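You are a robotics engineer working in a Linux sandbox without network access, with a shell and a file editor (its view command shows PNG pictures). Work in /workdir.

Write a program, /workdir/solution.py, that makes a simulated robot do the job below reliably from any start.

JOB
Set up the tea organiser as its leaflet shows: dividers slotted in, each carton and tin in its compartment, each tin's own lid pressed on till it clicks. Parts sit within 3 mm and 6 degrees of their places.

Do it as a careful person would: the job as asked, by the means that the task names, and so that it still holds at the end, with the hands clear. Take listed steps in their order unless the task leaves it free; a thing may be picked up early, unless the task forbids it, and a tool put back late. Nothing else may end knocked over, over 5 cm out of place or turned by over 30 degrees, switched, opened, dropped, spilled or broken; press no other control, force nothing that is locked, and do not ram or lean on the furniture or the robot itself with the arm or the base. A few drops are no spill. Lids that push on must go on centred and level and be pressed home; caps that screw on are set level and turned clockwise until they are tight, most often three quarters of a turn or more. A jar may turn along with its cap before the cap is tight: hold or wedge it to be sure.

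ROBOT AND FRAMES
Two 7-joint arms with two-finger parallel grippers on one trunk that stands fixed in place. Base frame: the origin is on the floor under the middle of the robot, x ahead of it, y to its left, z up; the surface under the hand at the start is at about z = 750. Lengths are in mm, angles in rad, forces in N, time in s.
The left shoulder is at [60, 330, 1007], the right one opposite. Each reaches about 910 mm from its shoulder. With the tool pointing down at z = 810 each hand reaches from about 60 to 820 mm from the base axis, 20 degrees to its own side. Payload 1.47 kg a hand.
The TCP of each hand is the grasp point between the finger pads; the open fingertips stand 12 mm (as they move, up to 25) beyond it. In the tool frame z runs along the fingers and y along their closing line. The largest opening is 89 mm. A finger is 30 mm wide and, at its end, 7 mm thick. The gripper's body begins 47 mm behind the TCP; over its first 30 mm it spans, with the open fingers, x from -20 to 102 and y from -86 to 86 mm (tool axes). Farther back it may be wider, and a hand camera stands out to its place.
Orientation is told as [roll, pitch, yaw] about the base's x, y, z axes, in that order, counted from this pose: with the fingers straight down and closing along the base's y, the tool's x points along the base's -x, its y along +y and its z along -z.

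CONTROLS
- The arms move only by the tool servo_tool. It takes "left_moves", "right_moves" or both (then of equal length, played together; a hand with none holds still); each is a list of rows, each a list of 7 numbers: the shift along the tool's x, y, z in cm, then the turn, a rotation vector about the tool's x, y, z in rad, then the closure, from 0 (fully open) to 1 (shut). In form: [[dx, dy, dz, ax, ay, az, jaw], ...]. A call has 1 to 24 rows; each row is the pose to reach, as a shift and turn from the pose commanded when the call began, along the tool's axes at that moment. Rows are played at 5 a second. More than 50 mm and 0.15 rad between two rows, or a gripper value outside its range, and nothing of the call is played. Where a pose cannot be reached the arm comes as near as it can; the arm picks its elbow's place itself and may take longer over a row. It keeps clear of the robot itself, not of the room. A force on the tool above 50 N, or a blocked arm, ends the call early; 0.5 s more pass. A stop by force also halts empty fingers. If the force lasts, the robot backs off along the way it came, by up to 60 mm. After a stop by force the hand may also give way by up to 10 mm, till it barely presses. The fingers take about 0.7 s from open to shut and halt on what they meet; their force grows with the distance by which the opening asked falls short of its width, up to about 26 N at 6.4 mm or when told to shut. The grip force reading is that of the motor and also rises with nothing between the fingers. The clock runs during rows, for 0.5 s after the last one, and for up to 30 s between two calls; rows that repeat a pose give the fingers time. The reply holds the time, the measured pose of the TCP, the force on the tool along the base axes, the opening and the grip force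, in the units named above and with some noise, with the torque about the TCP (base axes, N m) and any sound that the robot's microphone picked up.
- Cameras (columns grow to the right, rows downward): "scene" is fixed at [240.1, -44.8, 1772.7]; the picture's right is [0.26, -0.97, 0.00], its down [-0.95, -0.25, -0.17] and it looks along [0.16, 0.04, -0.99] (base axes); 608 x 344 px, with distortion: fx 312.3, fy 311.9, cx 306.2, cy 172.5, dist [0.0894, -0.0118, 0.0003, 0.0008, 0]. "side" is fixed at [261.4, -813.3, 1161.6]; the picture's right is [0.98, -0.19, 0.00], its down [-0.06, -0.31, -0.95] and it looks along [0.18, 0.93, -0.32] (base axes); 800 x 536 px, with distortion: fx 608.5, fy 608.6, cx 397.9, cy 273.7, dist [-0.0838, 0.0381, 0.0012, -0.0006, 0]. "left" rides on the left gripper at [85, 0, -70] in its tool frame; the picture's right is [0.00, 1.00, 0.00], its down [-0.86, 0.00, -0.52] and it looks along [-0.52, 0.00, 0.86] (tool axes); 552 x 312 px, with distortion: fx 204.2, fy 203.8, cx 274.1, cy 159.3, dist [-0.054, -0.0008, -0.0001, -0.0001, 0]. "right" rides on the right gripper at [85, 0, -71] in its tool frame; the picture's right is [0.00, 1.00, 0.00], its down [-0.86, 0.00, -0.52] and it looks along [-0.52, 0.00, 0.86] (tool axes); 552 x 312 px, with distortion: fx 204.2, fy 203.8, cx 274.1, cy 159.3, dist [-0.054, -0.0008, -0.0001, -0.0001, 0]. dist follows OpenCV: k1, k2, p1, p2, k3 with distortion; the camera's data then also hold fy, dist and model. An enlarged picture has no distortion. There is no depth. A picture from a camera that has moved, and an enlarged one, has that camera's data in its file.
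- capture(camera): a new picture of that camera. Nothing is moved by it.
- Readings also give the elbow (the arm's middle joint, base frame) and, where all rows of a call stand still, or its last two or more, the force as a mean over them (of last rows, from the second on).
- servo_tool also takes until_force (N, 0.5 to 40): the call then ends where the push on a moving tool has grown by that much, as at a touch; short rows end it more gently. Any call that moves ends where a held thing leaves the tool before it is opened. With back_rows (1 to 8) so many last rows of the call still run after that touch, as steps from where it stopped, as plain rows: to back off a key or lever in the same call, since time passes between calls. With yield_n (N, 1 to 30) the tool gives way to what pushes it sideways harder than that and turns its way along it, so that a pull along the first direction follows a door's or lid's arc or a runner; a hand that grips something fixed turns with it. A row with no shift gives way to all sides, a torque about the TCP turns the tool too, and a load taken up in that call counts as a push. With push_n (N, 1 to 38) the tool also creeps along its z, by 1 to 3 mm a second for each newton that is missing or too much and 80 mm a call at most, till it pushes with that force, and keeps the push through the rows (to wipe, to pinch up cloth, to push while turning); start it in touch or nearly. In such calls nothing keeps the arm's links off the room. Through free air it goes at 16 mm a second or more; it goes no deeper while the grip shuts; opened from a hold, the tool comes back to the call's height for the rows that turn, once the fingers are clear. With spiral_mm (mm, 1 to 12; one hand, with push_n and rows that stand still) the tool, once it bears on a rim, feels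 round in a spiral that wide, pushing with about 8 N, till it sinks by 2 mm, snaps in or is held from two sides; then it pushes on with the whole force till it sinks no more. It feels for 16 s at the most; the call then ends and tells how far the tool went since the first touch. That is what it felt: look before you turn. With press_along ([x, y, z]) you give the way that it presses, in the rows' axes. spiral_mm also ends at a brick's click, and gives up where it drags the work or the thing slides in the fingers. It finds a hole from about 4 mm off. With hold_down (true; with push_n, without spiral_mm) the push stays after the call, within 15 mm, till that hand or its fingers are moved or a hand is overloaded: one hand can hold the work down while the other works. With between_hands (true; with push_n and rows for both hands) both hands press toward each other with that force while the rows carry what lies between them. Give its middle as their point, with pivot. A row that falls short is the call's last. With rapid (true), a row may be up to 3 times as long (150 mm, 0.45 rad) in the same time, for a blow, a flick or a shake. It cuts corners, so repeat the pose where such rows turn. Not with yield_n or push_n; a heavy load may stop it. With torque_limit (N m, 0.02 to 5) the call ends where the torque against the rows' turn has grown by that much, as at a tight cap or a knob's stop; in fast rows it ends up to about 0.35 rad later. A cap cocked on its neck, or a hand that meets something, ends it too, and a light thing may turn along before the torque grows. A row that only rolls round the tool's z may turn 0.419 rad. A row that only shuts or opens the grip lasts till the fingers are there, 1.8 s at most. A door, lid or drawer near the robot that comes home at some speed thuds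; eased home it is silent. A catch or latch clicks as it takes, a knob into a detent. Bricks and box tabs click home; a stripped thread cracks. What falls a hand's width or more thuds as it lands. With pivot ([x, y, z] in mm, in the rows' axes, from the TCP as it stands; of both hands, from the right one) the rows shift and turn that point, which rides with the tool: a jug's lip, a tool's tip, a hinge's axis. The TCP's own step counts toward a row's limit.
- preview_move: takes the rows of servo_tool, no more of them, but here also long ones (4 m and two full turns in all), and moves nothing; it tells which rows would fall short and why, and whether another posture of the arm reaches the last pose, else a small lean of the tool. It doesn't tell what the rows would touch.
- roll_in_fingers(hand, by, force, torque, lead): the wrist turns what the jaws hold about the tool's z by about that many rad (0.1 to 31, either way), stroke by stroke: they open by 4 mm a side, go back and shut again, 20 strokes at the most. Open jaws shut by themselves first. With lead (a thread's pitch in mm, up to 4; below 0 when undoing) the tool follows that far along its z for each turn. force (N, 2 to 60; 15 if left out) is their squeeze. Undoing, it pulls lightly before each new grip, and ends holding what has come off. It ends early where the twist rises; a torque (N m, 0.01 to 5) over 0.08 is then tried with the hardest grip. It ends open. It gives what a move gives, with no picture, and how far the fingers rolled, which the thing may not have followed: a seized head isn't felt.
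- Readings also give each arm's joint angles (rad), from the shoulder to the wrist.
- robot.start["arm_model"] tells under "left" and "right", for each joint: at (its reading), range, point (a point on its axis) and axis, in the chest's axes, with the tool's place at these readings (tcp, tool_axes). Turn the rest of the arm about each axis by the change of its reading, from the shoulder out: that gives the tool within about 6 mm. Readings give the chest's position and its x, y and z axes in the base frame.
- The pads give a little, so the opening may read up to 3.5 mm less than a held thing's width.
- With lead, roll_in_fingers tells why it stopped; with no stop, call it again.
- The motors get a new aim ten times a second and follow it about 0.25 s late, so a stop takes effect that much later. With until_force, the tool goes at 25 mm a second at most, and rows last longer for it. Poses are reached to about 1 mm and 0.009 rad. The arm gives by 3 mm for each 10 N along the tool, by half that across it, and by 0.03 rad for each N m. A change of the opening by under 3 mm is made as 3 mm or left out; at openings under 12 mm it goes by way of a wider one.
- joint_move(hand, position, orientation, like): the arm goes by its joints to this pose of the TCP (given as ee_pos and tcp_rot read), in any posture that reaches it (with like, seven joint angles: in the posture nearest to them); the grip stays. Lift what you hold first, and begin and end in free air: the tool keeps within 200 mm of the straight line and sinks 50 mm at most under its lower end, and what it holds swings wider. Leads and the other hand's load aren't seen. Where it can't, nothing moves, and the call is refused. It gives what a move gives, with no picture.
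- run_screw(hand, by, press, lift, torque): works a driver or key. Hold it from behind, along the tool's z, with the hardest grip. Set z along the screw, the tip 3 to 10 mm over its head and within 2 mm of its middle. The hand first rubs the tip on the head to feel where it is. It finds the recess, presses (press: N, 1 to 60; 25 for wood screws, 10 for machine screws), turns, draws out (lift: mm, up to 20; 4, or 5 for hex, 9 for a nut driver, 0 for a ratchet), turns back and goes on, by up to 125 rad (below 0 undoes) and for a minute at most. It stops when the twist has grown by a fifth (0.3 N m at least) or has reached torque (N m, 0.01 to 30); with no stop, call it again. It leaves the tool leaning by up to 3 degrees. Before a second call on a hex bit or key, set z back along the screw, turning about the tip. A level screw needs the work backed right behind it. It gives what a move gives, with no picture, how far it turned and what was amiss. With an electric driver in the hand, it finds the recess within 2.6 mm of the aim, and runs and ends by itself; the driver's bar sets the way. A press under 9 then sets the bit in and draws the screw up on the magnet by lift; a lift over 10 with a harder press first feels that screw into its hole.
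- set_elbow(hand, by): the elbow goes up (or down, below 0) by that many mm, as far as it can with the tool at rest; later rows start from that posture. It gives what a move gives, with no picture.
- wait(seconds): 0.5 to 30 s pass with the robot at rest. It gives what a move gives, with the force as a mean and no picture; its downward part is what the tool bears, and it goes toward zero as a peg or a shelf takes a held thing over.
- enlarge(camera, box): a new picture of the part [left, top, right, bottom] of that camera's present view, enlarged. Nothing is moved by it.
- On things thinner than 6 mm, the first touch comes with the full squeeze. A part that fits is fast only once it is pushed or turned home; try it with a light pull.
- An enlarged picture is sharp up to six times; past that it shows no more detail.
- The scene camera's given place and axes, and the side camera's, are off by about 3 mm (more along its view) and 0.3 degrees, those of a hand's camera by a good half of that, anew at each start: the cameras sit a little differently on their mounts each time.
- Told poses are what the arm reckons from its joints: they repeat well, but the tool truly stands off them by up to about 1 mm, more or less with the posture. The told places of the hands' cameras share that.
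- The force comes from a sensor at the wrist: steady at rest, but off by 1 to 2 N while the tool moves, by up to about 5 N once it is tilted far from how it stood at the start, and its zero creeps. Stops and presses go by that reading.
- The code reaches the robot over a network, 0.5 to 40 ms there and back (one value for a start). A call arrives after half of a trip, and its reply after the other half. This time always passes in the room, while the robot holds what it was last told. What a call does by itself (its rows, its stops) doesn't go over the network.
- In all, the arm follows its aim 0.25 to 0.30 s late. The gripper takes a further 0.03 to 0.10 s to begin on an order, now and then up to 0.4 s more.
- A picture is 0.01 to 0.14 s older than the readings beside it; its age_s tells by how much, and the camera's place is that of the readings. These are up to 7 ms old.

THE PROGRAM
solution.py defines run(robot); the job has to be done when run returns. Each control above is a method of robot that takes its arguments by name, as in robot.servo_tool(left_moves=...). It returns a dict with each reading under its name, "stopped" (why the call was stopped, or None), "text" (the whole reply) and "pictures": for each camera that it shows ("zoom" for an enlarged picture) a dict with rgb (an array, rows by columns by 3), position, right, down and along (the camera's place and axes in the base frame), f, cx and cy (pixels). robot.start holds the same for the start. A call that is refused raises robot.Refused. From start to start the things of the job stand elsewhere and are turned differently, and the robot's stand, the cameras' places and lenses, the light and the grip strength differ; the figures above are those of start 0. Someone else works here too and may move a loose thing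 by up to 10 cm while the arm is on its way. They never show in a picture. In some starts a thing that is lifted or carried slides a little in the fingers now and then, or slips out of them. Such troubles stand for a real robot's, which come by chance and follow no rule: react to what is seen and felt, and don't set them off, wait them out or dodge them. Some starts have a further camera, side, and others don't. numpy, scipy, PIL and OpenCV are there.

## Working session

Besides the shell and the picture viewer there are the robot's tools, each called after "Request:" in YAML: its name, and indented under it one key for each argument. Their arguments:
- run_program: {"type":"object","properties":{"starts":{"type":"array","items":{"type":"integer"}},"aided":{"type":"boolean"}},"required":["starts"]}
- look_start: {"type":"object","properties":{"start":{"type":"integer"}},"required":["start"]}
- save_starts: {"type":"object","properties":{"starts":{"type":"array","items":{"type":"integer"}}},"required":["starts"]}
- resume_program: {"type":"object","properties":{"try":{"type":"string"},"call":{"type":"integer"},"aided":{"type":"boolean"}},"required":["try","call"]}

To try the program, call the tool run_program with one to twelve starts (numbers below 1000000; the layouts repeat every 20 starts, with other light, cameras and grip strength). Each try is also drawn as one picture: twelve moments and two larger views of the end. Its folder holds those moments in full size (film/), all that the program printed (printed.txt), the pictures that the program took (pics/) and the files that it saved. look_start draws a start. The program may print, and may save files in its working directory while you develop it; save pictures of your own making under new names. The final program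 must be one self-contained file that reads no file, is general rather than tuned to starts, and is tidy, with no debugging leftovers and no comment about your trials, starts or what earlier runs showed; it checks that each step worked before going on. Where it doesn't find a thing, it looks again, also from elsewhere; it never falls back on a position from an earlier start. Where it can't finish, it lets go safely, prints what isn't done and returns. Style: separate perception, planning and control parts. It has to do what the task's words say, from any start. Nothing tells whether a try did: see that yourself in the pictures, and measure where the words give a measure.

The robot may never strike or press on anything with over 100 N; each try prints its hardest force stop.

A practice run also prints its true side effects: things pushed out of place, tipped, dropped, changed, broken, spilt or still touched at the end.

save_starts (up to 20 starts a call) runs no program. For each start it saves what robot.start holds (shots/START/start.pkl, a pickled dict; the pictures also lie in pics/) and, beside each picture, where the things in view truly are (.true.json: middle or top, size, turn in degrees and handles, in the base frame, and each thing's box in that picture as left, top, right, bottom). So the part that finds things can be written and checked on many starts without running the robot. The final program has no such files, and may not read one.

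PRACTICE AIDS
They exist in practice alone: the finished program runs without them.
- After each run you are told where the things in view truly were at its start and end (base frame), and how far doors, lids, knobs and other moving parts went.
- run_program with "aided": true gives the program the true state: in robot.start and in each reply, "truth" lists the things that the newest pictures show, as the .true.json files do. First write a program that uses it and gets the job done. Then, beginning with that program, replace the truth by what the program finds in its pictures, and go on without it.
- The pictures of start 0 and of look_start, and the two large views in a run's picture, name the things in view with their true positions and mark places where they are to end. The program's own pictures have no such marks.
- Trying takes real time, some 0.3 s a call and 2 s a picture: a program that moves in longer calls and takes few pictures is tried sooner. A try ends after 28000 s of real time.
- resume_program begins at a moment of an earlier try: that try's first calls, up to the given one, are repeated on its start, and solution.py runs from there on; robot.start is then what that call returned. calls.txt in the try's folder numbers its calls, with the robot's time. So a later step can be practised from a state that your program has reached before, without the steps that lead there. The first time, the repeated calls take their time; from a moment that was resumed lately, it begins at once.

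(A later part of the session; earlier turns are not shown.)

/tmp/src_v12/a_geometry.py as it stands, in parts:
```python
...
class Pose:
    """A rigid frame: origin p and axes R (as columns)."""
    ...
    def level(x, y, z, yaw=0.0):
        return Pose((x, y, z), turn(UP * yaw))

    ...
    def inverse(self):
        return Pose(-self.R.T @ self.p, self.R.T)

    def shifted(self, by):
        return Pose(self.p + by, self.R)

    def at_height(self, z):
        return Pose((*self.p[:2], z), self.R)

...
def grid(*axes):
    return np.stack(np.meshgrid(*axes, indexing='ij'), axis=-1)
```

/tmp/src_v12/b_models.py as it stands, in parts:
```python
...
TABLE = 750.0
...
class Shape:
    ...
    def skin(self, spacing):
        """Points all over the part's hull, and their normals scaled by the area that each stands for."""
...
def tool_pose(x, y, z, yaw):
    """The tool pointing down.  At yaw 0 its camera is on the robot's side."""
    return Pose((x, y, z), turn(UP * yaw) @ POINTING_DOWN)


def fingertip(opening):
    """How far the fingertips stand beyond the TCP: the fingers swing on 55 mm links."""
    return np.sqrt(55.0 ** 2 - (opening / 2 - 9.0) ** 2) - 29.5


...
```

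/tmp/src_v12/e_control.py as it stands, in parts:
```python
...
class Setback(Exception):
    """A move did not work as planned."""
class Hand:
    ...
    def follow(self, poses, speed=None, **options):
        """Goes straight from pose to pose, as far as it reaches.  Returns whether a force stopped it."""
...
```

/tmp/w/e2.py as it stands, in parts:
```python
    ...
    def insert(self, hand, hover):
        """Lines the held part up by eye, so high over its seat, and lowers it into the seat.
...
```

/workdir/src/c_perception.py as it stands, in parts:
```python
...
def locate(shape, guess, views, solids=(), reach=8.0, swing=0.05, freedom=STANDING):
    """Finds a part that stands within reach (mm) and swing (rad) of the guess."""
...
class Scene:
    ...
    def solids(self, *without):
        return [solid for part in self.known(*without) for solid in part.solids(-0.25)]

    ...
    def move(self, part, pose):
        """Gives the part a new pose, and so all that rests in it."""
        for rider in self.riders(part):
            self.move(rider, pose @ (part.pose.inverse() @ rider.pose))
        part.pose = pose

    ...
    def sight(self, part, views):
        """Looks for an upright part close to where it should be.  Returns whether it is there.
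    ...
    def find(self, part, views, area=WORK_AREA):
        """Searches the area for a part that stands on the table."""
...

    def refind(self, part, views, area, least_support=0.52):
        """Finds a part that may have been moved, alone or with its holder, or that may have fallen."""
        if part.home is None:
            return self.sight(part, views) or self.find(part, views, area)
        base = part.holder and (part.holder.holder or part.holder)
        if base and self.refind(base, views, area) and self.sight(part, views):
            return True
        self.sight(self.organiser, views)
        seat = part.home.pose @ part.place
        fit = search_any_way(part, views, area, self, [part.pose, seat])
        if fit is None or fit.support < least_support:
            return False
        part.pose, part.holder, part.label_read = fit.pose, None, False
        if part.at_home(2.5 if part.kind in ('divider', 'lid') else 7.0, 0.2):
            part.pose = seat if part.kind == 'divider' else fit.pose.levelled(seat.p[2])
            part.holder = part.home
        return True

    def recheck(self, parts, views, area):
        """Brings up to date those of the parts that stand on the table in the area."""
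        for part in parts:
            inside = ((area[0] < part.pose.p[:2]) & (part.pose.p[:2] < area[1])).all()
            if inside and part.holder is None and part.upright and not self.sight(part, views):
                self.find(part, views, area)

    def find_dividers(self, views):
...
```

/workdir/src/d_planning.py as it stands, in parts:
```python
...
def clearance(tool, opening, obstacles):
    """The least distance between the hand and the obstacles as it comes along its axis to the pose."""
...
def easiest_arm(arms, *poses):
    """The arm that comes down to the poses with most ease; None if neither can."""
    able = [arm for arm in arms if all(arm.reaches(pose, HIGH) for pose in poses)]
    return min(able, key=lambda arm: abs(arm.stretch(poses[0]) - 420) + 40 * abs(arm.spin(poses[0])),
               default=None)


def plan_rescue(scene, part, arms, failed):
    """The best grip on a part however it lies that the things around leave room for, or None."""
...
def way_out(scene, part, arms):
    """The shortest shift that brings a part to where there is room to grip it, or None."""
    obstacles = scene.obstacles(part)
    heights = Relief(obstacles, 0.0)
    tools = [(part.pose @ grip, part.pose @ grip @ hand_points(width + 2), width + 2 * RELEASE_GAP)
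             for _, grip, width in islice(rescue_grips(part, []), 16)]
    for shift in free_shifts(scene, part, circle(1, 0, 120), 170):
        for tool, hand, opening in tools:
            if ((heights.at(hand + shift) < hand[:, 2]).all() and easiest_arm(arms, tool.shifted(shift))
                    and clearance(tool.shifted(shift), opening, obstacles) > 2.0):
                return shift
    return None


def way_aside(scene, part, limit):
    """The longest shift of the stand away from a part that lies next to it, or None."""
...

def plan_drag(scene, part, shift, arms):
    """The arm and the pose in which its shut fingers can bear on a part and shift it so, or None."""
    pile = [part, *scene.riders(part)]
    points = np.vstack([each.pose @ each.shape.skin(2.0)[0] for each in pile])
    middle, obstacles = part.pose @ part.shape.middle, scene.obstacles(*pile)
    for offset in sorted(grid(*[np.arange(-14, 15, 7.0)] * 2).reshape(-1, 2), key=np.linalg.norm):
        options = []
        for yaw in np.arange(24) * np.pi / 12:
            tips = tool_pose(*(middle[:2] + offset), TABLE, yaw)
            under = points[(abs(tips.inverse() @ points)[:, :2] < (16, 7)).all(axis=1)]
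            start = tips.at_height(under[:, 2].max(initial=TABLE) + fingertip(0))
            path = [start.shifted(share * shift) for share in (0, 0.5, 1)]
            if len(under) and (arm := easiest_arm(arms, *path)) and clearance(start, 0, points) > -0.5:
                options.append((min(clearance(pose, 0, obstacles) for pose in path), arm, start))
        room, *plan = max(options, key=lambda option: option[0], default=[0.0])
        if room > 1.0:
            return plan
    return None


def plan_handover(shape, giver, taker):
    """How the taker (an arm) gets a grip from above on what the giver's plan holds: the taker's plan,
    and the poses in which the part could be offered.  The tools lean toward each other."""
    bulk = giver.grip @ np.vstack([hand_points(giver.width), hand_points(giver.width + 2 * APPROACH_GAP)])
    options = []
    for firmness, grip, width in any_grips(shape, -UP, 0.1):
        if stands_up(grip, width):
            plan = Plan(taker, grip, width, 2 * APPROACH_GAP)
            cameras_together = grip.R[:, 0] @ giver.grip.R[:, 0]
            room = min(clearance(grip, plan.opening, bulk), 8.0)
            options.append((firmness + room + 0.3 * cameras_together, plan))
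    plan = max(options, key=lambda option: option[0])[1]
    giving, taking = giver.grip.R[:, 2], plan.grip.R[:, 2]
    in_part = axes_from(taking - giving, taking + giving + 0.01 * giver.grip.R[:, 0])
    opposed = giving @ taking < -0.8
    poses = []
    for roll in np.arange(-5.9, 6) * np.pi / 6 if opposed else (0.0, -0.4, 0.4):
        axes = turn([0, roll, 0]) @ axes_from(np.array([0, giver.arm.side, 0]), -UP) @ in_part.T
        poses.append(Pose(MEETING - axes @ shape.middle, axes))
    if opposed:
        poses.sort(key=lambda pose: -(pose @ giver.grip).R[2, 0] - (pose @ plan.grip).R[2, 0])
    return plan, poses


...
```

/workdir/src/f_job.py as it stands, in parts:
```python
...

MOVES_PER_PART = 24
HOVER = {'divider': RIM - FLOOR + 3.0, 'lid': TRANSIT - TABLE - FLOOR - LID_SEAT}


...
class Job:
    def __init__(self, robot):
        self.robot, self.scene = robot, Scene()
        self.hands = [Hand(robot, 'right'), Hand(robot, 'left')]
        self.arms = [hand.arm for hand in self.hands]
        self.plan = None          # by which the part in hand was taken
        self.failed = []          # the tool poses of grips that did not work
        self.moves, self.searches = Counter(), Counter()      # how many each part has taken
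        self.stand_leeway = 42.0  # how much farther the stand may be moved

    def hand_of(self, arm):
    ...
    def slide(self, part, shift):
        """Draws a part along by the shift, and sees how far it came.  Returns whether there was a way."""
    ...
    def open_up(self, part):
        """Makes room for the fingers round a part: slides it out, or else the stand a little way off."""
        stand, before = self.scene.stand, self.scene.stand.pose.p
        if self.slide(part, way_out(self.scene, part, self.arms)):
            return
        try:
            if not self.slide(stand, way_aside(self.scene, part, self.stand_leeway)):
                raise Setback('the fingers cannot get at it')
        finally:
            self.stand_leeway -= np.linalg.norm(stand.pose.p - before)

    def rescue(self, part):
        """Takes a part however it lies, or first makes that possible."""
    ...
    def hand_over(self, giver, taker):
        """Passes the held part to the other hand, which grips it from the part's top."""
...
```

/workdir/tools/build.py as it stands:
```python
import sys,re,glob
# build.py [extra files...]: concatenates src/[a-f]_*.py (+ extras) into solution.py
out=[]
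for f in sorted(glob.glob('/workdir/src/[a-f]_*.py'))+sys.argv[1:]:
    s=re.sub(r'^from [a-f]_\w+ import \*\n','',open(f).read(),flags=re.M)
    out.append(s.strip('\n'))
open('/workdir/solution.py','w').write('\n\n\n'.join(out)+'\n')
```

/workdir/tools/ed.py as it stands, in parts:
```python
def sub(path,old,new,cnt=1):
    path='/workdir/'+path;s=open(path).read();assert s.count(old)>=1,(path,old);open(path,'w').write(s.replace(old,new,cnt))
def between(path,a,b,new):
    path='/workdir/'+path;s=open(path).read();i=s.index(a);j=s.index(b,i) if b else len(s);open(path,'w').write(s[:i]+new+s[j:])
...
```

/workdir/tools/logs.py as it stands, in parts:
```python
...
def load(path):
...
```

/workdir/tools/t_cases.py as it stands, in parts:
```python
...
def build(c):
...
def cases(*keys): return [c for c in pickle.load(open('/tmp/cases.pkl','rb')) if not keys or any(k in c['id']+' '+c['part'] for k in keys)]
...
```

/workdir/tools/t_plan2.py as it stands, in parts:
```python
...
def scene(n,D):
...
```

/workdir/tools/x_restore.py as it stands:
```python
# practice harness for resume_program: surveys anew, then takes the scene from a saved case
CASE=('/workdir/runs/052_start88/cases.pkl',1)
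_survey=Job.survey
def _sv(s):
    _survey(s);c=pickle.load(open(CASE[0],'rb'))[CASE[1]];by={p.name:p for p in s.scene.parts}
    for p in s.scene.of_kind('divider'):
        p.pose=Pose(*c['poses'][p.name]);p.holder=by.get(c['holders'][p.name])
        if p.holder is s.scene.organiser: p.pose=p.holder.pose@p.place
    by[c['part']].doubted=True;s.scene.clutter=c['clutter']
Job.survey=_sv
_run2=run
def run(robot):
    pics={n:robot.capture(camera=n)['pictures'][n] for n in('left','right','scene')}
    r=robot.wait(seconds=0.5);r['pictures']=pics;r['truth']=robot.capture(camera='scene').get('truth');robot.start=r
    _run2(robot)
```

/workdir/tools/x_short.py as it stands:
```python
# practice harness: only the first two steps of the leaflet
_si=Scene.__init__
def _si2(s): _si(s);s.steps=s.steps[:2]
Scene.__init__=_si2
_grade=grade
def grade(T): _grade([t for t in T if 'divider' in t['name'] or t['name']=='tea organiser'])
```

```bash
cd /workdir; cat tools/logs.py | head -50; cat tools/t_cases.py | head -50; sed -n 205,262p src/c_perception.py
```

```text
import sys,pickle,numpy as np,cv2
sys.path.insert(0,'/workdir/src')
from c_perception import *
np.set_printoptions(precision=3,suppress=True,linewidth=200)
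def load(path):
    L,T=pickle.load(open(path,'rb'));V=[]
    for d in L:
        v=View.__new__(View);v.__dict__.update(d);v._cache={}
        v.told=Pose(*d['told']);v.camera=Pose(*d['camera']) if 'camera' in d else v.told;v.rgb=d['rgb'].astype(np.float32)
        v.blockers=[Solid(*b) for b in d['blockers']]
        if 'tool' in d:v.tool=Pose(*d['tool'])
        V.append(v)
    return V,T
def tpose(t): return Pose.level(*t['centre'][:2],t['foot_top_z'][0],np.radians(t['yaw']))
def th(T,n): return [t for t in T if t['name']==n][0]
def img(v,sc=1):
    im=np.ascontiguousarray(v.rgb.astype(np.uint8)[...,::-1])
    return cv2.resize(im,None,fx=sc,fy=sc,interpolation=cv2.INTER_CUBIC) if sc!=1 else im
def dots(im,px,sc=1,col=(0,255,255),r=1):
    for p in px.reshape(-1,2):
        if np.all(np.abs(p)<1e4): cv2.circle(im,tuple(np.round(((p+0.5)*sc-0.5)*16).astype(int)),int(r*16),col,-1,cv2.LINE_AA,4)
def mont(ims,cols,out='/tmp/v/m.png'):
    H=max(i.shape[0] for i in ims);W=max(i.shape[1] for i in ims);rows=(len(ims)+cols-1)//cols
    M=np.zeros((rows*H,cols*W,3),np.uint8)
    for k,i in enumerate(ims):
        r,c=divmod(k,cols);M[r*H:r*H+i.shape[0],c*W:c*W+i.shape[1]]=i
    cv2.imwrite(out,M)
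import sys,time,glob;sys.path.insert(0,'/workdir/tools')
from t_any import *
def truth_of(T,part,near):
    w=part.name.split();ts=[t for t in T or [] if (part.kind=='divider' and ' '.join(w[-2:]) in t['name']) or (part.kind!='divider' and w[0] in t['name'] and t['name'].endswith(w[-1]))]
    return min(ts,key=lambda t:np.linalg.norm(t['centre']-near)) if ts else None
def collect():
    out=[]
    for f in sorted(glob.glob('/workdir/runs/*/cases.pkl')):
        cs=pickle.load(open(f,'rb'))
        if not cs: continue
        L,_=pickle.load(open(f.replace('cases','log'),'rb'))
        for c in cs:
            if c['part'] in('organiser','stand') or not c['truth']: continue
            c['views']=[d for d in L if d['call'] in c['calls'] and d['tag'] in('look_around','overview')];c['id']=f.split('/')[-2]+':%d'%max(c['calls']);out.append(c)
    pickle.dump(out,open('/tmp/cases.pkl','wb'));print(len(out))
def build(c):
    S=Scene();V=[]
    for p in S.parts: p.pose=c['poses'][p.name] and Pose(*c['poses'][p.name])
    by={p.name:p for p in S.parts}
    for p in S.parts: p.holder=by.get(c['holders'][p.name])
    S.table=Solid(*c['table']);S.clutter=c['clutter']
    for d in c['views']:
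        v=View.__new__(View);v.__dict__.update(d);v._cache={};v.told=Pose(*d['told']);v.camera=Pose(*d['camera']);v.rgb=d['rgb'].astype(np.float32);v.blockers=[Solid(*b) for b in d['blockers']];V.append(v)
    return S,by[c['part']],V
def solve(c):
    S,p,V=build(c);t0=time.time()
    pose=search_any_way(p,V,c['area'],S,[p.pose,p.home.pose@p.place]);pose=pose and pose.pose
    m=(pose or p.pose)@p.shape.middle;t=truth_of(c['truth'],p,m)
    inside=t and ((np.array(t['centre'][:2])>c['area'][0]-15)&(np.array(t['centre'][:2])<c['area'][1]+15)).all()
    if pose is None: return pose,not inside,'%s %s NONE inside=%s'%(c['id'],p.name,inside)
    if t is None: return pose,False,'%s %s no truth, found %s'%(c['id'],p.name,m.round(0))
    e=m-t['centre'];tilt=np.degrees(np.arccos(np.clip(pose.R[2,2],-1,1)))
    return pose,np.linalg.norm(e)<2.5 and abs(tilt-t['tilt'])<4,'%s %s err %s tilt %.0f/%d top %.0f yaw %d %.0fs'%(c['id'],p.name,e.round(1),tilt,t['tilt'],np.degrees(np.arctan2(pose.R[1,2],pose.R[0,2])),t['yaw'],time.time()-t0)
def cases(*keys): return [c for c in pickle.load(open('/tmp/cases.pkl','rb')) if not keys or any(k in c['id']+' '+c['part'] for k in keys)]
import c_perception as CP
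LAST={}
_ei=CP.Evidence.__init__
def ei(s,*a): _ei(s,*a);LAST['e']=s;LAST['solids']=a[3].solids(a[0])
CP.Evidence.__init__=ei
def one(c):
    pose,ok,s=solve(c);e=LAST['e']
    if pose is None: return ok,s
    f=refine(e.shape,pose,e.views,LAST['solids'],ANY_WAY,(0.6,0.6));return ok,s+' SUP %.2f n %d MER %.2f nv %d'%(f.support,f.count,e.merit_of(pose),len(e.views))
if __name__=='__main__':
    if sys.argv[1:]==['collect']: collect();sys.exit()
    from multiprocessing import Pool
    allp='-a' in sys.argv;cs=cases(*[a for a in sys.argv[1:] if a!='-a']);R=Pool(2).map(one,cs,1)
    for ok,s in R:
        if allp or not ok: print('  ' if ok else 'XX',s)
    print(sum(ok for ok,_ in R),'of',len(R))
        moved = (view.project(pose.nudged(twist) @ points) if k < 6
                 else view.project(pose @ points, view.camera.nudged(twist)))
        columns.append(((moved - pixels) * normals).sum(axis=1) / twist.max())
    weights = np.sqrt(ramp(strength, 0.015, 0.08) / (1 + (offsets / (0.35 * reach)) ** 2))
    agreeing = (strength > 0.025) & (abs(offsets) < max(1.0, 0.5 * scale))
    return np.column_stack(columns) * weights[:, None], offsets * weights, agreeing


def refine(shape, guess, views, solids=(), freedom=STANDING, reaches=(2.5, 1.5, 1.0, 0.6, 0.6)):
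    """Moves the guess until the shape's edges lie on the pictures' edges."""
    pose = guess
    prior = np.kron(np.eye(2), turn(-UP * guess.yaw) @ guess.R) / freedom[:, None]
    for reach in reaches:
        found = [edge_equations(view, shape, pose, solids, reach) for view in views]
        slopes, offsets, agreeing = (np.concatenate(column) for column in zip(*found))
        slopes[:, 5] *= shape.symmetry > 0        # a round part's edges tell nothing of its turn
        system = np.vstack([slopes[:, :6], prior])
        wanted = np.r_[offsets, -prior @ guess.twist_to(pose)]
        pose = pose.nudged(np.linalg.lstsq(system, wanted, rcond=None)[0])
    return Fit(pose, agreeing.mean() if len(agreeing) else 0.0, len(agreeing))


def best_of(shape, poses, shifts, views, solids, step):
    """Of the poses, each tried at every shift, the one whose edges best meet those in the pictures."""
    best_score, best = -np.inf, poses[0]
    for pose in poses:
        scores, count = np.zeros(len(shifts)), 20
        for view in views:
            points, _, normals = visible_edges(view, shape, pose, solids)
            if len(points) == 0:
                continue
            blur = 2.0 ** np.round(np.log2(np.clip(0.7 * step * view.pixels_per_mm(pose.p), 1, 8)))
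            doubled = np.c_[normals[:, 0] ** 2 - normals[:, 1] ** 2, 2 * normals.prod(axis=1)]
            pixels = view.project(pose @ points + shifts[:, None])
            scores += (view.sample(view.edge_field(blur), pixels) * doubled).sum(axis=(1, 2))
            count += len(points)
        if scores.max() / count > best_score:
            best_score, best = scores.max() / count, pose.shifted(shifts[scores.argmax()])
    return best


def locate(shape, guess, views, solids=(), reach=8.0, swing=0.05, freedom=STANDING):
    """Finds a part that stands within reach (mm) and swing (rad) of the guess."""
    step = max(1.5, reach / 6)
    span = np.arange(-np.ceil(reach / step), np.ceil(reach / step) + 0.5) * step
    turns = int(np.ceil(swing * shape.size[0] / 2 / step)) if shape.symmetry else 0
    poses = [Pose(guess.p, turn(UP * angle) @ guess.R)
             for angle in np.linspace(-swing, swing, 2 * turns + 1) * bool(turns)]
    start = best_of(shape, poses, grid(span, span, [0.0]).reshape(-1, 3), views, solids, step)
    fits = [refine(shape, pose, views, solids, freedom) for pose in (guess, start)]
    return max(fits, key=lambda fit: fit.support)


def colour_change(view, strip, blur):
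    """How fast the colour changes from each row of a strip of points to the next."""
    profile = np.log(view.sample(view.rgb, view.project(strip)).mean(axis=1) + 25)
    return np.linalg.norm(ndimage.gaussian_filter1d(profile, blur, axis=0, order=1), axis=1)
```

```bash
cd /workdir; cat > /tmp/t_st.py <<'E'
import sys,time;sys.path.insert(0,'/workdir/tools')
from t_cases import *
f='/workdir/runs/053_start88/cases.pkl'
cs=pickle.load(open(f,'rb'));L,_=pickle.load(open(f.replace('cases','log'),'rb'))
for c in cs[:3]:
    c['views']=[d for d in L if d['call'] in c['calls'] and d['tag'] in('look_around','overview')]
    S,p,V=build(c);p=S.stand;t=[t for t in c['truth'] if 'stand' in t['name']]
    print(c['part'],p.pose.p,[x['centre'] for x in t])
    for dx in (0,5,10,15,20,25,30,35,40,-10,-20):
        S,_,V=build(c);p=S.stand;S.move(p,Pose.level(t[0]['centre'][0]-dx,59.3,TABLE,p.pose.yaw))
        fit=locate(p.shape,p.pose,V,S.solids(p),8.0,0.1);print('  ',dx,fit.pose.p,round(fit.support,2),fit.count)
    t0=time.time();print(S.find(p,V,c['area']),p.pose.p,time.time()-t0)
E
python3 /tmp/t_st.py
```

```text
long divider [291.916  61.453 750.   ] [[294.0, 61.0, 757.0]]
   0 [291.514  61.228 749.876] 0.72 518
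   5 [291.704  61.217 749.405] 0.76 462
   10 [291.658  61.222 749.509] 0.75 464
   15 [276.901  60.527 749.264] 0.69 533
   20 [276.902  60.524 749.274] 0.74 500
   25 [276.905  60.526 749.258] 0.73 502
   30 [273.707  60.501 749.294] 0.4 501
   35 [248.975  59.293 749.505] 0.61 484
   40 [246.607  60.149 749.293] 0.53 486
   -10 [294.949  61.366 749.019] 0.64 526
   -20 [308.735  61.92  748.633] 0.78 308
True [291.455  61.288 750.   ] 3.3703365325927734
stand [252.354  59.268 750.   ] [[273.0, 59.0, 757.0]]
   0 [273.486  59.541 749.444] 0.84 523
   5 [273.643  59.546 749.112] 0.92 472
   10 [273.649  59.546 749.102] 0.95 449
   15 [263.595  59.57  749.416] 0.82 505
   20 [256.763  59.565 749.883] 0.73 518
   25 [256.776  59.563 749.846] 0.73 496
   30 [245.893  59.526 748.914] 0.46 513
   35 [245.8    59.522 748.948] 0.47 495
   40 [222.457  59.575 749.052] 0.58 567
   -10 [273.704  59.547 748.986] 0.84 523
   -20 [289.958  59.54  749.66 ] 0.88 424
True [273.791  59.495 750.   ] 1.037635087966919
long divider [256.765  59.565 750.   ] [[273.0, 59.0, 757.0]]
   0 [273.635  59.321 749.218] 0.91 487
   5 [273.597  59.313 749.289] 0.98 454
   10 [263.672  59.345 748.885] 0.79 485
   15 [263.682  59.337 748.893] 0.84 454
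   20 [256.784  59.355 749.287] 0.74 450
   25 [256.9    59.343 749.12 ] 0.79 426
   30 [248.565  59.311 749.388] 0.54 448
   35 [231.093  59.396 750.255] 0.6 488
   40 [223.075  59.169 748.387] 0.59 484
   -10 [273.639  59.326 749.234] 0.91 485
   -20 [289.981  59.309 749.39 ] 0.81 338
True [273.628  59.309 750.   ] 1.0144016742706299
```

```bash
cd /workdir; cat tools/ed.py; cp -r src /tmp/src_v13; cat > /tmp/e1.py <<'E'
import sys;sys.path.insert(0,'/workdir/tools')
from ed import *
sub(C,'''    def refind(self, part, views, area, least_support=0.52):
        """Finds a part that may have been moved, alone or with its holder, or that may have fallen."""
        if part.home is None:
            return self.sight(part, views) or self.find(part, views, area)
''','''    def follow(self, part, views, area):
        """Finds a part that stands on the table, at its last place or else in the area.
        The stand is always searched for, as its slots would also fit it to a place a little way off."""
        return (part is not self.stand and self.sight(part, views)) or self.find(part, views, area)

    def refind(self, part, views, area, least_support=0.52):
        """Finds a part that may have been moved, alone or with its holder, or that may have fallen."""
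        if part.home is None:
            return self.follow(part, views, area)
''')
sub(C,'''            if inside and part.holder is None and part.upright and not self.sight(part, views):
                self.find(part, views, area)
''','''            if inside and part.holder is None and part.upright:
                self.follow(part, views, area)
''')
between(D,'def plan_drag(','def plan_handover(','''def plan_drag(scene, part, shift, arms):
    """The arm and the pose in which its shut fingers can bear on a part and shift it so, or None."""
    riders, points = scene.riders(part), part.pose @ part.shape.skin(2.0)[0]
    pile = np.vstack([points, *(rider.pose @ rider.shape.points for rider in riders)])
    middle, obstacles = part.pose @ part.shape.middle, scene.obstacles(part, *riders)
    for offset in sorted(grid(*[np.arange(-18, 19, 6.0)] * 2).reshape(-1, 2), key=np.linalg.norm):
        options = []
        for yaw in np.arange(24) * np.pi / 12:
            tips = tool_pose(*(middle[:2] + offset), TABLE, yaw)
            under = points[(abs(tips.inverse() @ points)[:, :2] < (16, 7)).all(axis=1)]
            start = tips.at_height(under[:, 2].max(initial=TABLE) + fingertip(0))
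            path = [start.shifted(share * shift) for share in (0, 0.5, 1)]
            if len(under) and (arm := easiest_arm(arms, *path)) and clearance(start, 0, pile) > -0.5:
                options.append((min(clearance(pose, 0, obstacles) for pose in path), arm, start))
        room, *plan = max(options, key=lambda option: option[0], default=[0.0])
        if room > 1.0:
            return plan
    return None


''')
sub(F,'''        self.stand_leeway = 42.0  # how much farther the stand may be moved
''','''        self.stand_moved = 0.0    # how far the hands have shifted the stand
''')
sub(F,'''        try:
            if not self.slide(stand, way_aside(self.scene, part, self.stand_leeway)):
                raise Setback('the fingers cannot get at it')
        finally:
            self.stand_leeway -= np.linalg.norm(stand.pose.p - before)
''','''        try:
            if not self.slide(stand, way_aside(self.scene, part, STAND_LEEWAY - self.stand_moved)):
                raise Setback('the fingers cannot get at it')
        finally:
            self.stand_moved += np.linalg.norm(stand.pose.p - before)
''')
sub(F,'''MOVES_PER_PART = 24
''','''MOVES_PER_PART = 24
STAND_LEEWAY = 42.0           # how far the stand may be shifted in all
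''')
E
python3 /tmp/e1.py; cat > /tmp/t_d.py <<'E'
import sys;sys.path.insert(0,'/workdir/tools')
from t_drag2 import *
for r,k in(('052_start88',1),('052_start89',4),('053_start88',2)):
    c=pickle.load(open(f'/workdir/runs/{r}/cases.pkl','rb'))[k];S,p=build(c);p.pose=Pose(*c['found']);p.holder=None;t=time.time()
    if r[:3]=='053': S.move(S.stand,Pose.level(273.6,59.3,TABLE,S.stand.pose.yaw))
    for q,sh in((p,way_out(S,p,arms)),(S.stand,way_aside(S,p,42))):
        r=sh is not None and plan_drag(S,q,sh,arms);print(q.name,q.pose.p,sh,r and (r[0].side,r[1].p,round(np.degrees(r[1].yaw))),round(time.time()-t,1))
c=pickle.load(open(f'/workdir/runs/053_start88/cases.pkl','rb'))[2]
for x in (262,258,255,252,249):
    S,p=build(c);p.pose=Pose(*c['found']);p.holder=None;S.move(S.stand,Pose.level(x,59.3,TABLE,S.stand.pose.yaw));print(x,bool(plan_rescue(S,p,arms,[])),way_out(S,p,arms))
E
python3 /tmp/t_d.py
```

```text
def sub(path,old,new,cnt=1):
    path='/workdir/'+path;s=open(path).read();assert s.count(old)>=1,(path,old);open(path,'w').write(s.replace(old,new,cnt))
def between(path,a,b,new):
    path='/workdir/'+path;s=open(path).read();i=s.index(a);j=s.index(b,i) if b else len(s);open(path,'w').write(s[:i]+new+s[j:])
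A,B,C,D,E,F=['src/'+n+'.py' for n in('a_geometry','b_models','c_perception','d_planning','e_control','f_job')];X='tools/x_debug.py'
long divider [373.1  68.2 752.7] None False 0.6
stand [293.6  61.3 750. ] [-40.   -1.9   0. ] (1, array([275.6,  61.3, 789.8]), 45) 19.0
left short divider [372.6 -14.  752.6] None False 0.3
stand [289.8 -39.3 750. ] [-39.5  -6.6   0. ] (1, array([289.8, -39.3, 789.8]), 0) 0.9
long divider [376.9  67.9 752.5] None False 1.3
stand [273.6  59.3 750. ] [-40.   0.   0.] (-1, array([291.6,  59.3, 789.8]), 90) 19.6
262 False None
258 False None
255 False None
252 False [-23.3 -18.9   0. ]
249 False [-22.8  10.2   0. ]
```

```bash
cd /workdir; cat > /tmp/e2.py <<'E'
import sys;sys.path.insert(0,'/workdir/tools')
from ed import *
sub(F,'STAND_LEEWAY = 42.0 ','STAND_LEEWAY = 46.0 ')
sub(D,'clearance(tool.shifted(shift), opening, obstacles) > 2.0','clearance(tool.shifted(shift), opening, obstacles) > 1.0')
E
python3 /tmp/e2.py; python3 /tmp/t_d.py | tail -5; python3 tools/build.py tools/x_debug.py tools/x_restore.py tools/x_short.py
```

```text
262 False None
258 False None
255 False None
252 False [-22.8  10.2   0. ]
249 False [-22.8  10.2   0. ]
```

Request:
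resume_program:
  try: "052_start88"
  call: 91
  aided: true

```text
start 88: the program ran to its end; ended at 514 s after 231 calls; force stops 0; side effects: none; picture: runs/054_start88/film.png
truly, at the start (base frame, mm): tea organiser middle [448.0, 51.0, 771.0], turned -89.0 degrees; long divider middle [329.0, 63.0, 772.0], turned -87.0 degrees; short divider middle [259.0, 60.0, 772.0], turned -87.0 degrees; short divider middle [294.0, 61.0, 772.0], turned -87.0 degrees; red tea tin middle [666.0, -169.0, 783.0], turned -76.0 degrees; green tea tin middle [325.0, -89.0, 783.0], turned -174.0 degrees; blue tea tin middle [455.0, -115.0, 783.0], turned -17.0 degrees; sugar carton middle [439.0, 215.0, 794.0], turned -91.0 degrees; stirrer carton middle [330.0, 232.0, 806.0], turned -144.0 degrees; sweetener carton middle [241.0, 268.0, 784.0], turned -3.0 degrees; red tin lid middle [576.0, 215.0, 755.0], turned -13.0 degrees; green tin lid middle [573.0, -122.0, 755.0], turned 61.0 degrees; blue tin lid middle [594.0, 10.0, 755.0], turned 171.0 degrees; medium paper cup middle [453.0, 365.0, 789.0], turned -70.0 degrees; large paper cup middle [293.0, 390.0, 796.0], turned -43.0 degrees; pizza square middle [545.0, -306.0, 769.0], turned -86.0 degrees
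truly, at the end (base frame, mm): tea organiser middle [448.0, 51.0, 771.0], turned -89.0 degrees; long divider middle [456.0, 1.0, 783.0], turned -113.0 degrees; short divider middle [218.0, 58.0, 772.0], turned -86.0 degrees; short divider middle [251.0, 61.0, 772.0], turned -86.0 degrees; red tea tin middle [666.0, -169.0, 783.0], turned -76.0 degrees; green tea tin middle [325.0, -89.0, 783.0], turned -174.0 degrees; blue tea tin middle [455.0, -115.0, 783.0], turned -17.0 degrees; sugar carton middle [439.0, 215.0, 794.0], turned -91.0 degrees; stirrer carton middle [330.0, 232.0, 806.0], turned -144.0 degrees; sweetener carton middle [241.0, 268.0, 784.0], turned -3.0 degrees; red tin lid middle [576.0, 215.0, 755.0], turned -13.0 degrees; green tin lid middle [573.0, -122.0, 755.0], turned 61.0 degrees; blue tin lid middle [594.0, 10.0, 755.0], turned 171.0 degrees; large paper cup middle [293.0, 390.0, 796.0], turned -43.0 degrees; medium paper cup middle [413.0, 460.0, 789.0], turned -43.0 degrees; small paper cup middle [288.0, 510.0, 780.0], turned -43.0 degrees
truly, parts that move: pizza box right front ear turns from 90 (shut) to 0 (open) degrees: -0 at the start, -0 to -0 on the way, -0 at the end
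Stopped (long divider: there is no room to set it down). Not done: long divider, left short divider, right short divider.
OFF long divider [50.1  7.1  9. ] 96
OFF short divider [ -21.5 -229.8   -2. ] 87.0
OFF short divider [ -19.1 -196.8   -2. ] 87.0
GRADE n 3 worst 230.9 mm 96 deg
110 t443 long divider there is no room to set it down
113 t446 long divider there is no room to set it down
116 t449 long divider there is no room to set it down
119 t452 long divider there is no room to set it down
122 t455 long divider there is no room to set it down
calls 168 setbacks 19 real 257
```

```bash
cd /workdir; awk '$1>=60 && $1<=113' runs/054_start88/trace.txt | grep -v "^[0-9]* t[0-9]*    [sj] " | cut -c1-220; awk '$1>=62 && $1<=68' runs/054_start88/trace.txt | cut -c1-220
```

```text
60 t0 look_around left -> 
60 t0 sight organiser(447.6 51.8 750.0|-89.2 t0.0) -> True
60 t0 REFIND long divider(372.1 67.7 752.5|92.6 t69.4) True in None 8s err [-0.8 -0.2 -1.2] true [356.0, 67.0, 760.0] -87.0 62
60 t0 find stand(293.8 61.6 750.0|93.3 t0.0) -> True
60 t0 look_for long divider(372.1 67.7 752.5|92.6 t69.4) -> None
60 t0 plan_rescue long divider(372.1 67.7 752.5|92.6 t69.4) -> None
60 t0 slide long divider(372.1 67.7 752.5|92.6 t69.4) -> False
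74 t0 look_around right -> 
74 t0 find stand(253.5 60.8 750.0|94.1 t0.0) -> True
74 t0 REFIND stand(253.5 60.8 750.0|94.1 t0.0) True in None 1s err [ 0.5 -0.2  0.5] true [253.0, 61.0, 757.0] -86.0 0
74 t0 look_for stand(253.5 60.8 750.0|94.1 t0.0) -> None
74 t0 slide stand(253.5 60.8 750.0|94.1 t0.0) -> True
74 t0 open_up long divider(372.1 67.7 752.5|92.6 t69.4) -> None
74 t0 rescue long divider(372.1 67.7 752.5|92.6 t69.4) -> None
81 t0 look_around right -> 
81 t0 sight organiser(448.3 51.5 750.0|-89.4 t0.0) -> True
81 t0 REFIND long divider(376.3 68.5 752.5|-89.3 t90.0) True in None 7s err [0.3 1.1 0.5] true [358.0, 67.0, 752.0] -89.0 90
81 t0 find stand(253.4 61.0 750.0|94.1 t0.0) -> True
81 t0 look_for long divider(376.3 68.5 752.5|-89.3 t90.0) -> None
81 t0 plan_rescue long divider(376.3 68.5 752.5|-89.3 t90.0) -> None
94 t0 look_around right -> 
94 t0 sight organiser(448.6 51.1 750.0|-89.4 t0.0) -> True
94 t0 REFIND long divider(357.8 68.6 752.5|-109.3 t90.0) True in None 6s err [0.8 0.2 0.5] true [339.0, 68.0, 752.0] -89.0 90
94 t0 find stand(253.3 60.6 750.0|94.1 t0.0) -> True
94 t0 look_for long divider(357.8 68.6 752.5|-109.3 t90.0) -> None
94 t0 slide long divider(357.8 68.6 752.5|-109.3 t90.0) -> True
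94 t0 open_up long divider(357.8 68.6 752.5|-109.3 t90.0) -> None
94 t0 rescue long divider(357.8 68.6 752.5|-109.3 t90.0) -> None
94 t0 plan_rescue long divider(357.8 68.6 752.5|-109.3 t90.0) -> plan R w36 gap 2.3 grip(0.0 -23.3 18.0|-0.0 t90.0) dir[0. 1. 0.]
95 t418 reach_for long divider(357.8 68.6 752.5|-109.3 t90.0) -> right
98 t426    wait [-0.4, 0.1, 0.1] [0.01, -0.05, 0.0] [0.2, 0.5, -0.2] [-0.08, 0.02, 0.0]
99 t428    wait [-0.4, 0.0, 0.1] [0.02, -0.05, 0.0] [0.3, 0.7, -0.2] [-0.11, 0.05, 0.01]
100 t429    wait [-0.4, 0.0, 0.0] [0.03, -0.05, 0.0] [0.3, 0.6, -0.1] [-0.09, 0.05, 0.0]
100 t429    misfit [-0.23 -0.21  0.   -2.   -2.   -1.93]
104 t434    wait [-0.3, 0.0, 0.1] [0.01, -0.04, 0.0] [0.4, 0.6, -0.5] [-0.09, 0.07, 0.0]
105 t435    wait [-0.4, 0.0, 0.1] [0.02, -0.05, 0.0] [0.5, 0.6, -0.4] [-0.09, 0.07, 0.0]
106 t436    wait [-0.5, 0.0, 0.0] [0.02, -0.06, 0.0] [0.3, 0.6, -0.5] [-0.08, 0.05, 0.0]
106 t436 lift_free right -> True
106 t436 take right long dividerNone -> None
106 t436 rescue long dividerNone -> None
106 t436 plan_handover -> plan L w5 gap 10.0 grip(-40.0 0.0 29.1|-0.0 t180.0) dir[ 0.  0. -1.] 
108 t441 SETBACK refused joint_move [449.43347096457364, -80.12130747879175, 1110.1193044010374] it found no way there; nothing moved
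108 t441 SETBACK refused joint_move [418.27826549672454, -80.12130747879175, 1103.5741493525938] it found no way there; nothing moved
108 t441 SETBACK refused joint_move [480.6781189102729, -80.12130747879175, 1104.0153829482847] it found no way there; nothing moved
108 t441 hand_over right left SETBACK the hands cannot meet
110 t443 plan_set_down long dividerNone -> None
110 t443 set_down right SETBACK there is no room to set it down
110 t443 put_aside right SETBACK there is no room to set it down
110 t443 MOVE FAILED long divider there is no room to set it down
110 t443 plan_handover -> plan L w5 gap 10.0 grip(-40.0 0.0 29.1|-0.0 t180.0) dir[ 0.  0. -1.] 
111 t444 SETBACK refused joint_move [449.43347096457364, -80.12130747879175, 1110.1193044010374] it found no way there; nothing moved
111 t444 SETBACK refused joint_move [418.27826549672454, -80.12130747879175, 1103.5741493525938] it found no way there; nothing moved
111 t444 SETBACK refused joint_move [480.6781189102729, -80.12130747879175, 1104.0153829482847] it found no way there; nothing moved
111 t444 hand_over right left SETBACK the hands cannot meet
113 t446 plan_set_down long dividerNone -> None
113 t446 set_down right SETBACK there is no room to set it down
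113 t446 put_aside right SETBACK there is no room to set it down
113 t446 MOVE FAILED long divider there is no room to set it down
113 t446 plan_handover -> plan L w5 gap 10.0 grip(-40.0 0.0 29.1|-0.0 t180.0) dir[ 0.  0. -1.] 
62 t335    j r 0  [312.8, 62.2, 949.1] [-0.004, 0.003, 1.572] w 88.8 F [0.2, -0.1, -0.4] [0.02, 0.04, 0.01] q [-0.5  0.2  1.5  2.7]   
63 t338    s r 2  [311.4, 62.3, 948.9] [-0.004, 0.002, 1.572] w 0.0 F [0.2, 0.3, -0.3] [-0.05, 0.04, 0.01] q [-0.5  0.2  1.6  2.7]   
64 t344    s r 4 {'until_force': 4.0} [311.8, 61.7, 797.1] [-0.002, 0.002, 1.571] w 0.0 F [0.3, 0.4, 0.2] [-0.07, 0.04, 0.01] q [0.1 0.4 0.9 2.9]   
65 t346    s r 9 {'until_force': 3.0} [312.0, 61.4, 789.4] [-0.002, 0.002, 1.571] w 0.0 F [0.3, 0.2, 0.5] [-0.06, 0.05, 0.01] q [0.2 0.4 0.8 2.9]  stopped in row 7 (right hand): the force on the tool changed by as much a
66 t349    s r 10  [267.5, 61.3, 789.5] [-0.003, -0.002, 1.572] w 0.0 F [0.0, 0.5, 7.5] [-0.13, 0.03, 0.02] q [0.3 0.3 0.8 3. ]   
67 t350    s r 5  [266.9, 58.5, 949.2] [0.0, 0.0, 1.571] w 0.0 F [0.0, 0.3, -0.1] [-0.04, 0.02, 0.0] q [ 0.1 -0.1  0.9  2.6]   
68 t352    s r 2  [266.9, 58.6, 949.2] [0.0, 0.0, 1.571] w 88.8 F [-0.1, 0.4, 0.0] [-0.06, -0.01, 0.0] q [ 0.1 -0.1  0.9  2.6]   
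```

View /workdir/runs/054_start88/film.png

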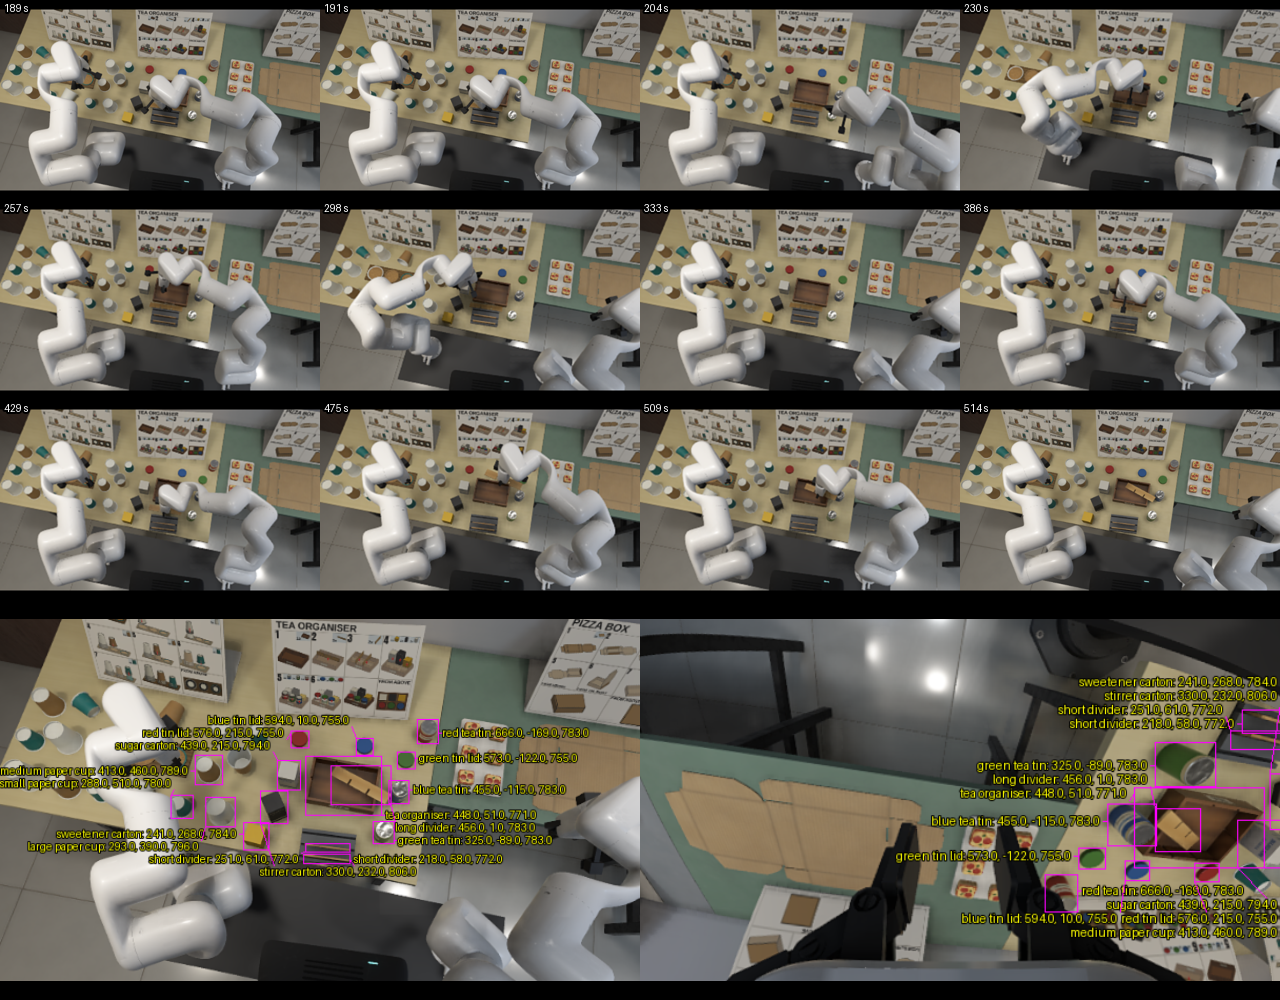

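```bash
cd /workdir; awk '$1>=95 && $1<=113' runs/054_start88/trace.txt | grep  "^[0-9]* t[0-9]*    [sj] " | cut -c1-220; grep -n "joint_move\|refus" runs/054_start88/calls.txt | sed -n 18,30p | cut -c1-400; grep -h "refused joint" runs/0[2-5]*/trace.txt | cut -c1-150 | awk '{print $6,$7,$8}' | cut -c1-80 | sort | uniq -c | sort -rn | head -30; grep -c "hand_over.*-> None" runs/0[2-5]*/trace.txt | grep -v ":0"; grep -c "hand_over.*SETBACK" runs/0[2-5]*/trace.txt | grep -v ":0"
```

```text
95 t418    j r 0  [339.7, 68.3, 949.0] [-0.002, 0.002, 1.592] w 88.8 F [0.2, 0.5, -0.2] [-0.07, 0.03, 0.0] q [-0.3  0.2  1.3  2.7]   
96 t420    s r 2  [339.8, 68.3, 949.1] [-0.002, 0.002, 1.59] w 40.4 F [0.3, 0.3, -0.1] [-0.05, 0.04, 0.0] q [-0.3  0.2  1.3  2.7]   
97 t426    s r 4 {'until_force': 4.0} [339.5, 68.2, 820.3] [-0.002, 0.002, 1.592] w 40.4 F [0.3, 0.7, -0.2] [-0.11, 0.04, 0.0] q [0.  0.5 1.  2.9]   
101 t431    s r 2 {'until_force': 4.0} [339.0, 67.9, 775.9] [0.0, 0.002, 1.591] w 40.4 F [0.1, 0.6, -0.4] [-0.09, 0.01, 0.0] q [0.2 0.5 0.8 2.9]   
102 t432    s r 2  [340.1, 68.2, 776.0] [-0.002, 0.002, 1.59] w 36.0 F [0.1, 0.4, -0.3] [-0.1, 0.02, 0.0] q [0.2 0.5 0.8 2.9]   
103 t433    s r 2  [339.8, 67.7, 784.1] [0.0, 0.002, 1.59] w 36.0 F [0.4, 0.5, -0.4] [-0.07, 0.06, 0.0] q [0.1 0.5 0.8 2.9]   
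107 t440    s r 12  [339.2, 68.1, 949.3] [0.0, 0.004, 1.59] w 36.0 F [0.3, 0.3, -0.9] [-0.04, 0.05, 0.0] q [-0.1  0.2  1.1  2.6]   
108 t441    s l 2  [339.8, 470.0, 1059.6] [0.002, 0.002, -0.579] w 24.4 F [-0.3, -0.2, 0.1] [0.05, -0.03, 0.0] q [-0.4 -0.6 -0.   2.1]   
109 t442    j l 0  [339.8, 470.0, 1059.5] [0.002, 0.002, -0.579] w 24.4 F [-0.3, -0.2, -0.1] [0.04, -0.04, 0.0] q [-0.4 -0.6 -0.   2.1]   
110 t443    j r 0  [449.5, 0.3, 1030.2] [-0.003, 0.002, 1.338] w 36.0 F [0.0, 0.5, -0.6] [-0.08, -0.01, -0.01] q [-0.4  0.3  1.2  2.7]   
111 t444    s l 2  [340.0, 469.8, 1059.5] [0.002, 0.002, -0.579] w 24.4 F [-0.2, -0.2, 0.0] [0.04, -0.02, 0.0] q [-0.4 -0.6 -0.   2.1]   
112 t445    j l 0  [339.8, 470.0, 1059.5] [0.002, 0.002, -0.579] w 24.4 F [-0.2, -0.4, 0.1] [0.08, -0.03, 0.0] q [-0.4 -0.6 -0.   2.1]   
113 t446    j r 0  [449.7, 0.1, 1029.9] [-0.002, 0.002, 1.338] w 36.0 F [0.1, 0.4, -0.7] [-0.07, 0.02, 0.0] q [-0.4  0.3  1.2  2.7]   
48:48 99.9 s joint_move
50:50 103.1 s joint_move
52:52 106.1 s joint_move
54:54 114.3 s joint_move
72:72 139.4 s joint_move
74:74 142.6 s joint_move
76:76 145.6 s joint_move
78:78 163.7 s joint_move
79:79 166.4 s joint_move
86:86 183.3 s joint_move
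88:88 186.4 s joint_move
90:90 189.5 s joint_move
97:97 193.1 s joint_move
     19 [480.6781189102729, -80.12130747879175, 1104.0153829482847]
     19 [449.43347096457364, -80.12130747879175, 1110.1193044010374]
     19 [418.27826549672454, -80.12130747879175, 1103.5741493525938]
      5 [450.0, 108.38485813609981, 1030.0]
      2 [450.0, 94.87999259674824, 1030.0]
      1 [528.3739208388533, 81.3206821188165, 969.0]
      1 [499.8123412897232, 73.73397670021086, 969.0]
      1 [477.2089861161245, -69.87083863477758, 1094.3553039883905]
      1 [470.0, 270.0, 1060.0]
      1 [458.1489168180091, 113.64805796399438, 1042.5482315010918]
      1 [457.9611131726237, 111.02887310135785, 1042.259039247486]
      1 [450.78305322717637, 113.64805796399435, 1044.941545661518]
      1 [450.76500662615206, 111.02887310135783, 1044.597196000625]
      1 [450.0, 94.87999259674825, 1030.0]
      1 [450.0, 94.87999259674822, 1030.0]
      1 [450.0, 89.6659390631423, 1091.381667772045]
      1 [450.0, 0.0, 1030.0]
      1 [450.0, -69.87083863477758, 1099.8708385301452]
      1 [450.0, -108.38485813609981, 1030.0]
      1 [443.20737115649104, 113.64805796399438, 1043.331284728268]
      1 [437.45176849890834, 113.64805796399438, 1038.1489168180092]
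      1 [435.0584543384819, 113.64805796399438, 1030.7830532271764]
      1 [422.7910138838755, -69.87083863477758, 1094.3553039883905]
      1 [398.8881717675986, -66.81584811043226, 949.0]
      1 [340.0, -470.0, 1060.0]
      1 [320.79230898161313, -367.9505905414515, 957.4707546457066]
      1 [282.98786265908467, -163.85462185588372, 970.2367372897904]
      1 [275.0, 110.0, 1060.0]
      1 [203.74926160806598, -254.96910061578672, 957.1444045796154]
      1 [202.66189521551425, -142.51052763818603, 949.9759650083184]
runs/023_start9/trace.txt:1
runs/024_start0/trace.txt:1
runs/024_start1/trace.txt:1
runs/024_start2/trace.txt:3
runs/026_start0/trace.txt:1
runs/026_start2/trace.txt:2
runs/027_start4/trace.txt:3
runs/027_start5/trace.txt:2
runs/028_start30/trace.txt:1
runs/028_start31/trace.txt:1
runs/039_start58/trace.txt:1
runs/039_start61/trace.txt:2
runs/051_start86/trace.txt:2
runs/052_start87/trace.txt:1
runs/052_start91/trace.txt:1
runs/052_start92/trace.txt:1
runs/024_start0/trace.txt:20
runs/024_start1/trace.txt:20
runs/024_start2/trace.txt:20
runs/024_start4/trace.txt:20
runs/027_start0/trace.txt:1
runs/039_start58/trace.txt:1
runs/039_start61/trace.txt:2
runs/052_start91/trace.txt:1
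runs/054_start88/trace.txt:19
```

```bash
cd /workdir; sed -n '160,175p' runs/054_start88/calls.txt; head -3 runs/054_start88/calls.txt; wc -l runs/054_start88/calls.txt; for r in 039_start58 052_start91 039_start61; do echo $r; grep -n -B4 -A8 "hands cannot meet" runs/$r/trace.txt | cut -c1-200 | head -24; done
```

```text
160 344.1 s servo_tool
161 346.1 s servo_tool
162 348.7 s servo_tool
163 350.2 s servo_tool
164 352.0 s servo_tool
165 354.1 s joint_move
166 354.1 s enlarge
167 357.3 s joint_move
168 357.3 s enlarge
169 360.3 s joint_move
170 360.3 s enlarge
171 362.2 s servo_tool
172 364.0 s joint_move
173 364.0 s enlarge
174 367.1 s joint_move
175 367.1 s enlarge
1 2.3 s joint_move
2 4.8 s joint_move
3 4.8 s enlarge
265 runs/054_start88/calls.txt
039_start58
052_start91
039_start61
```

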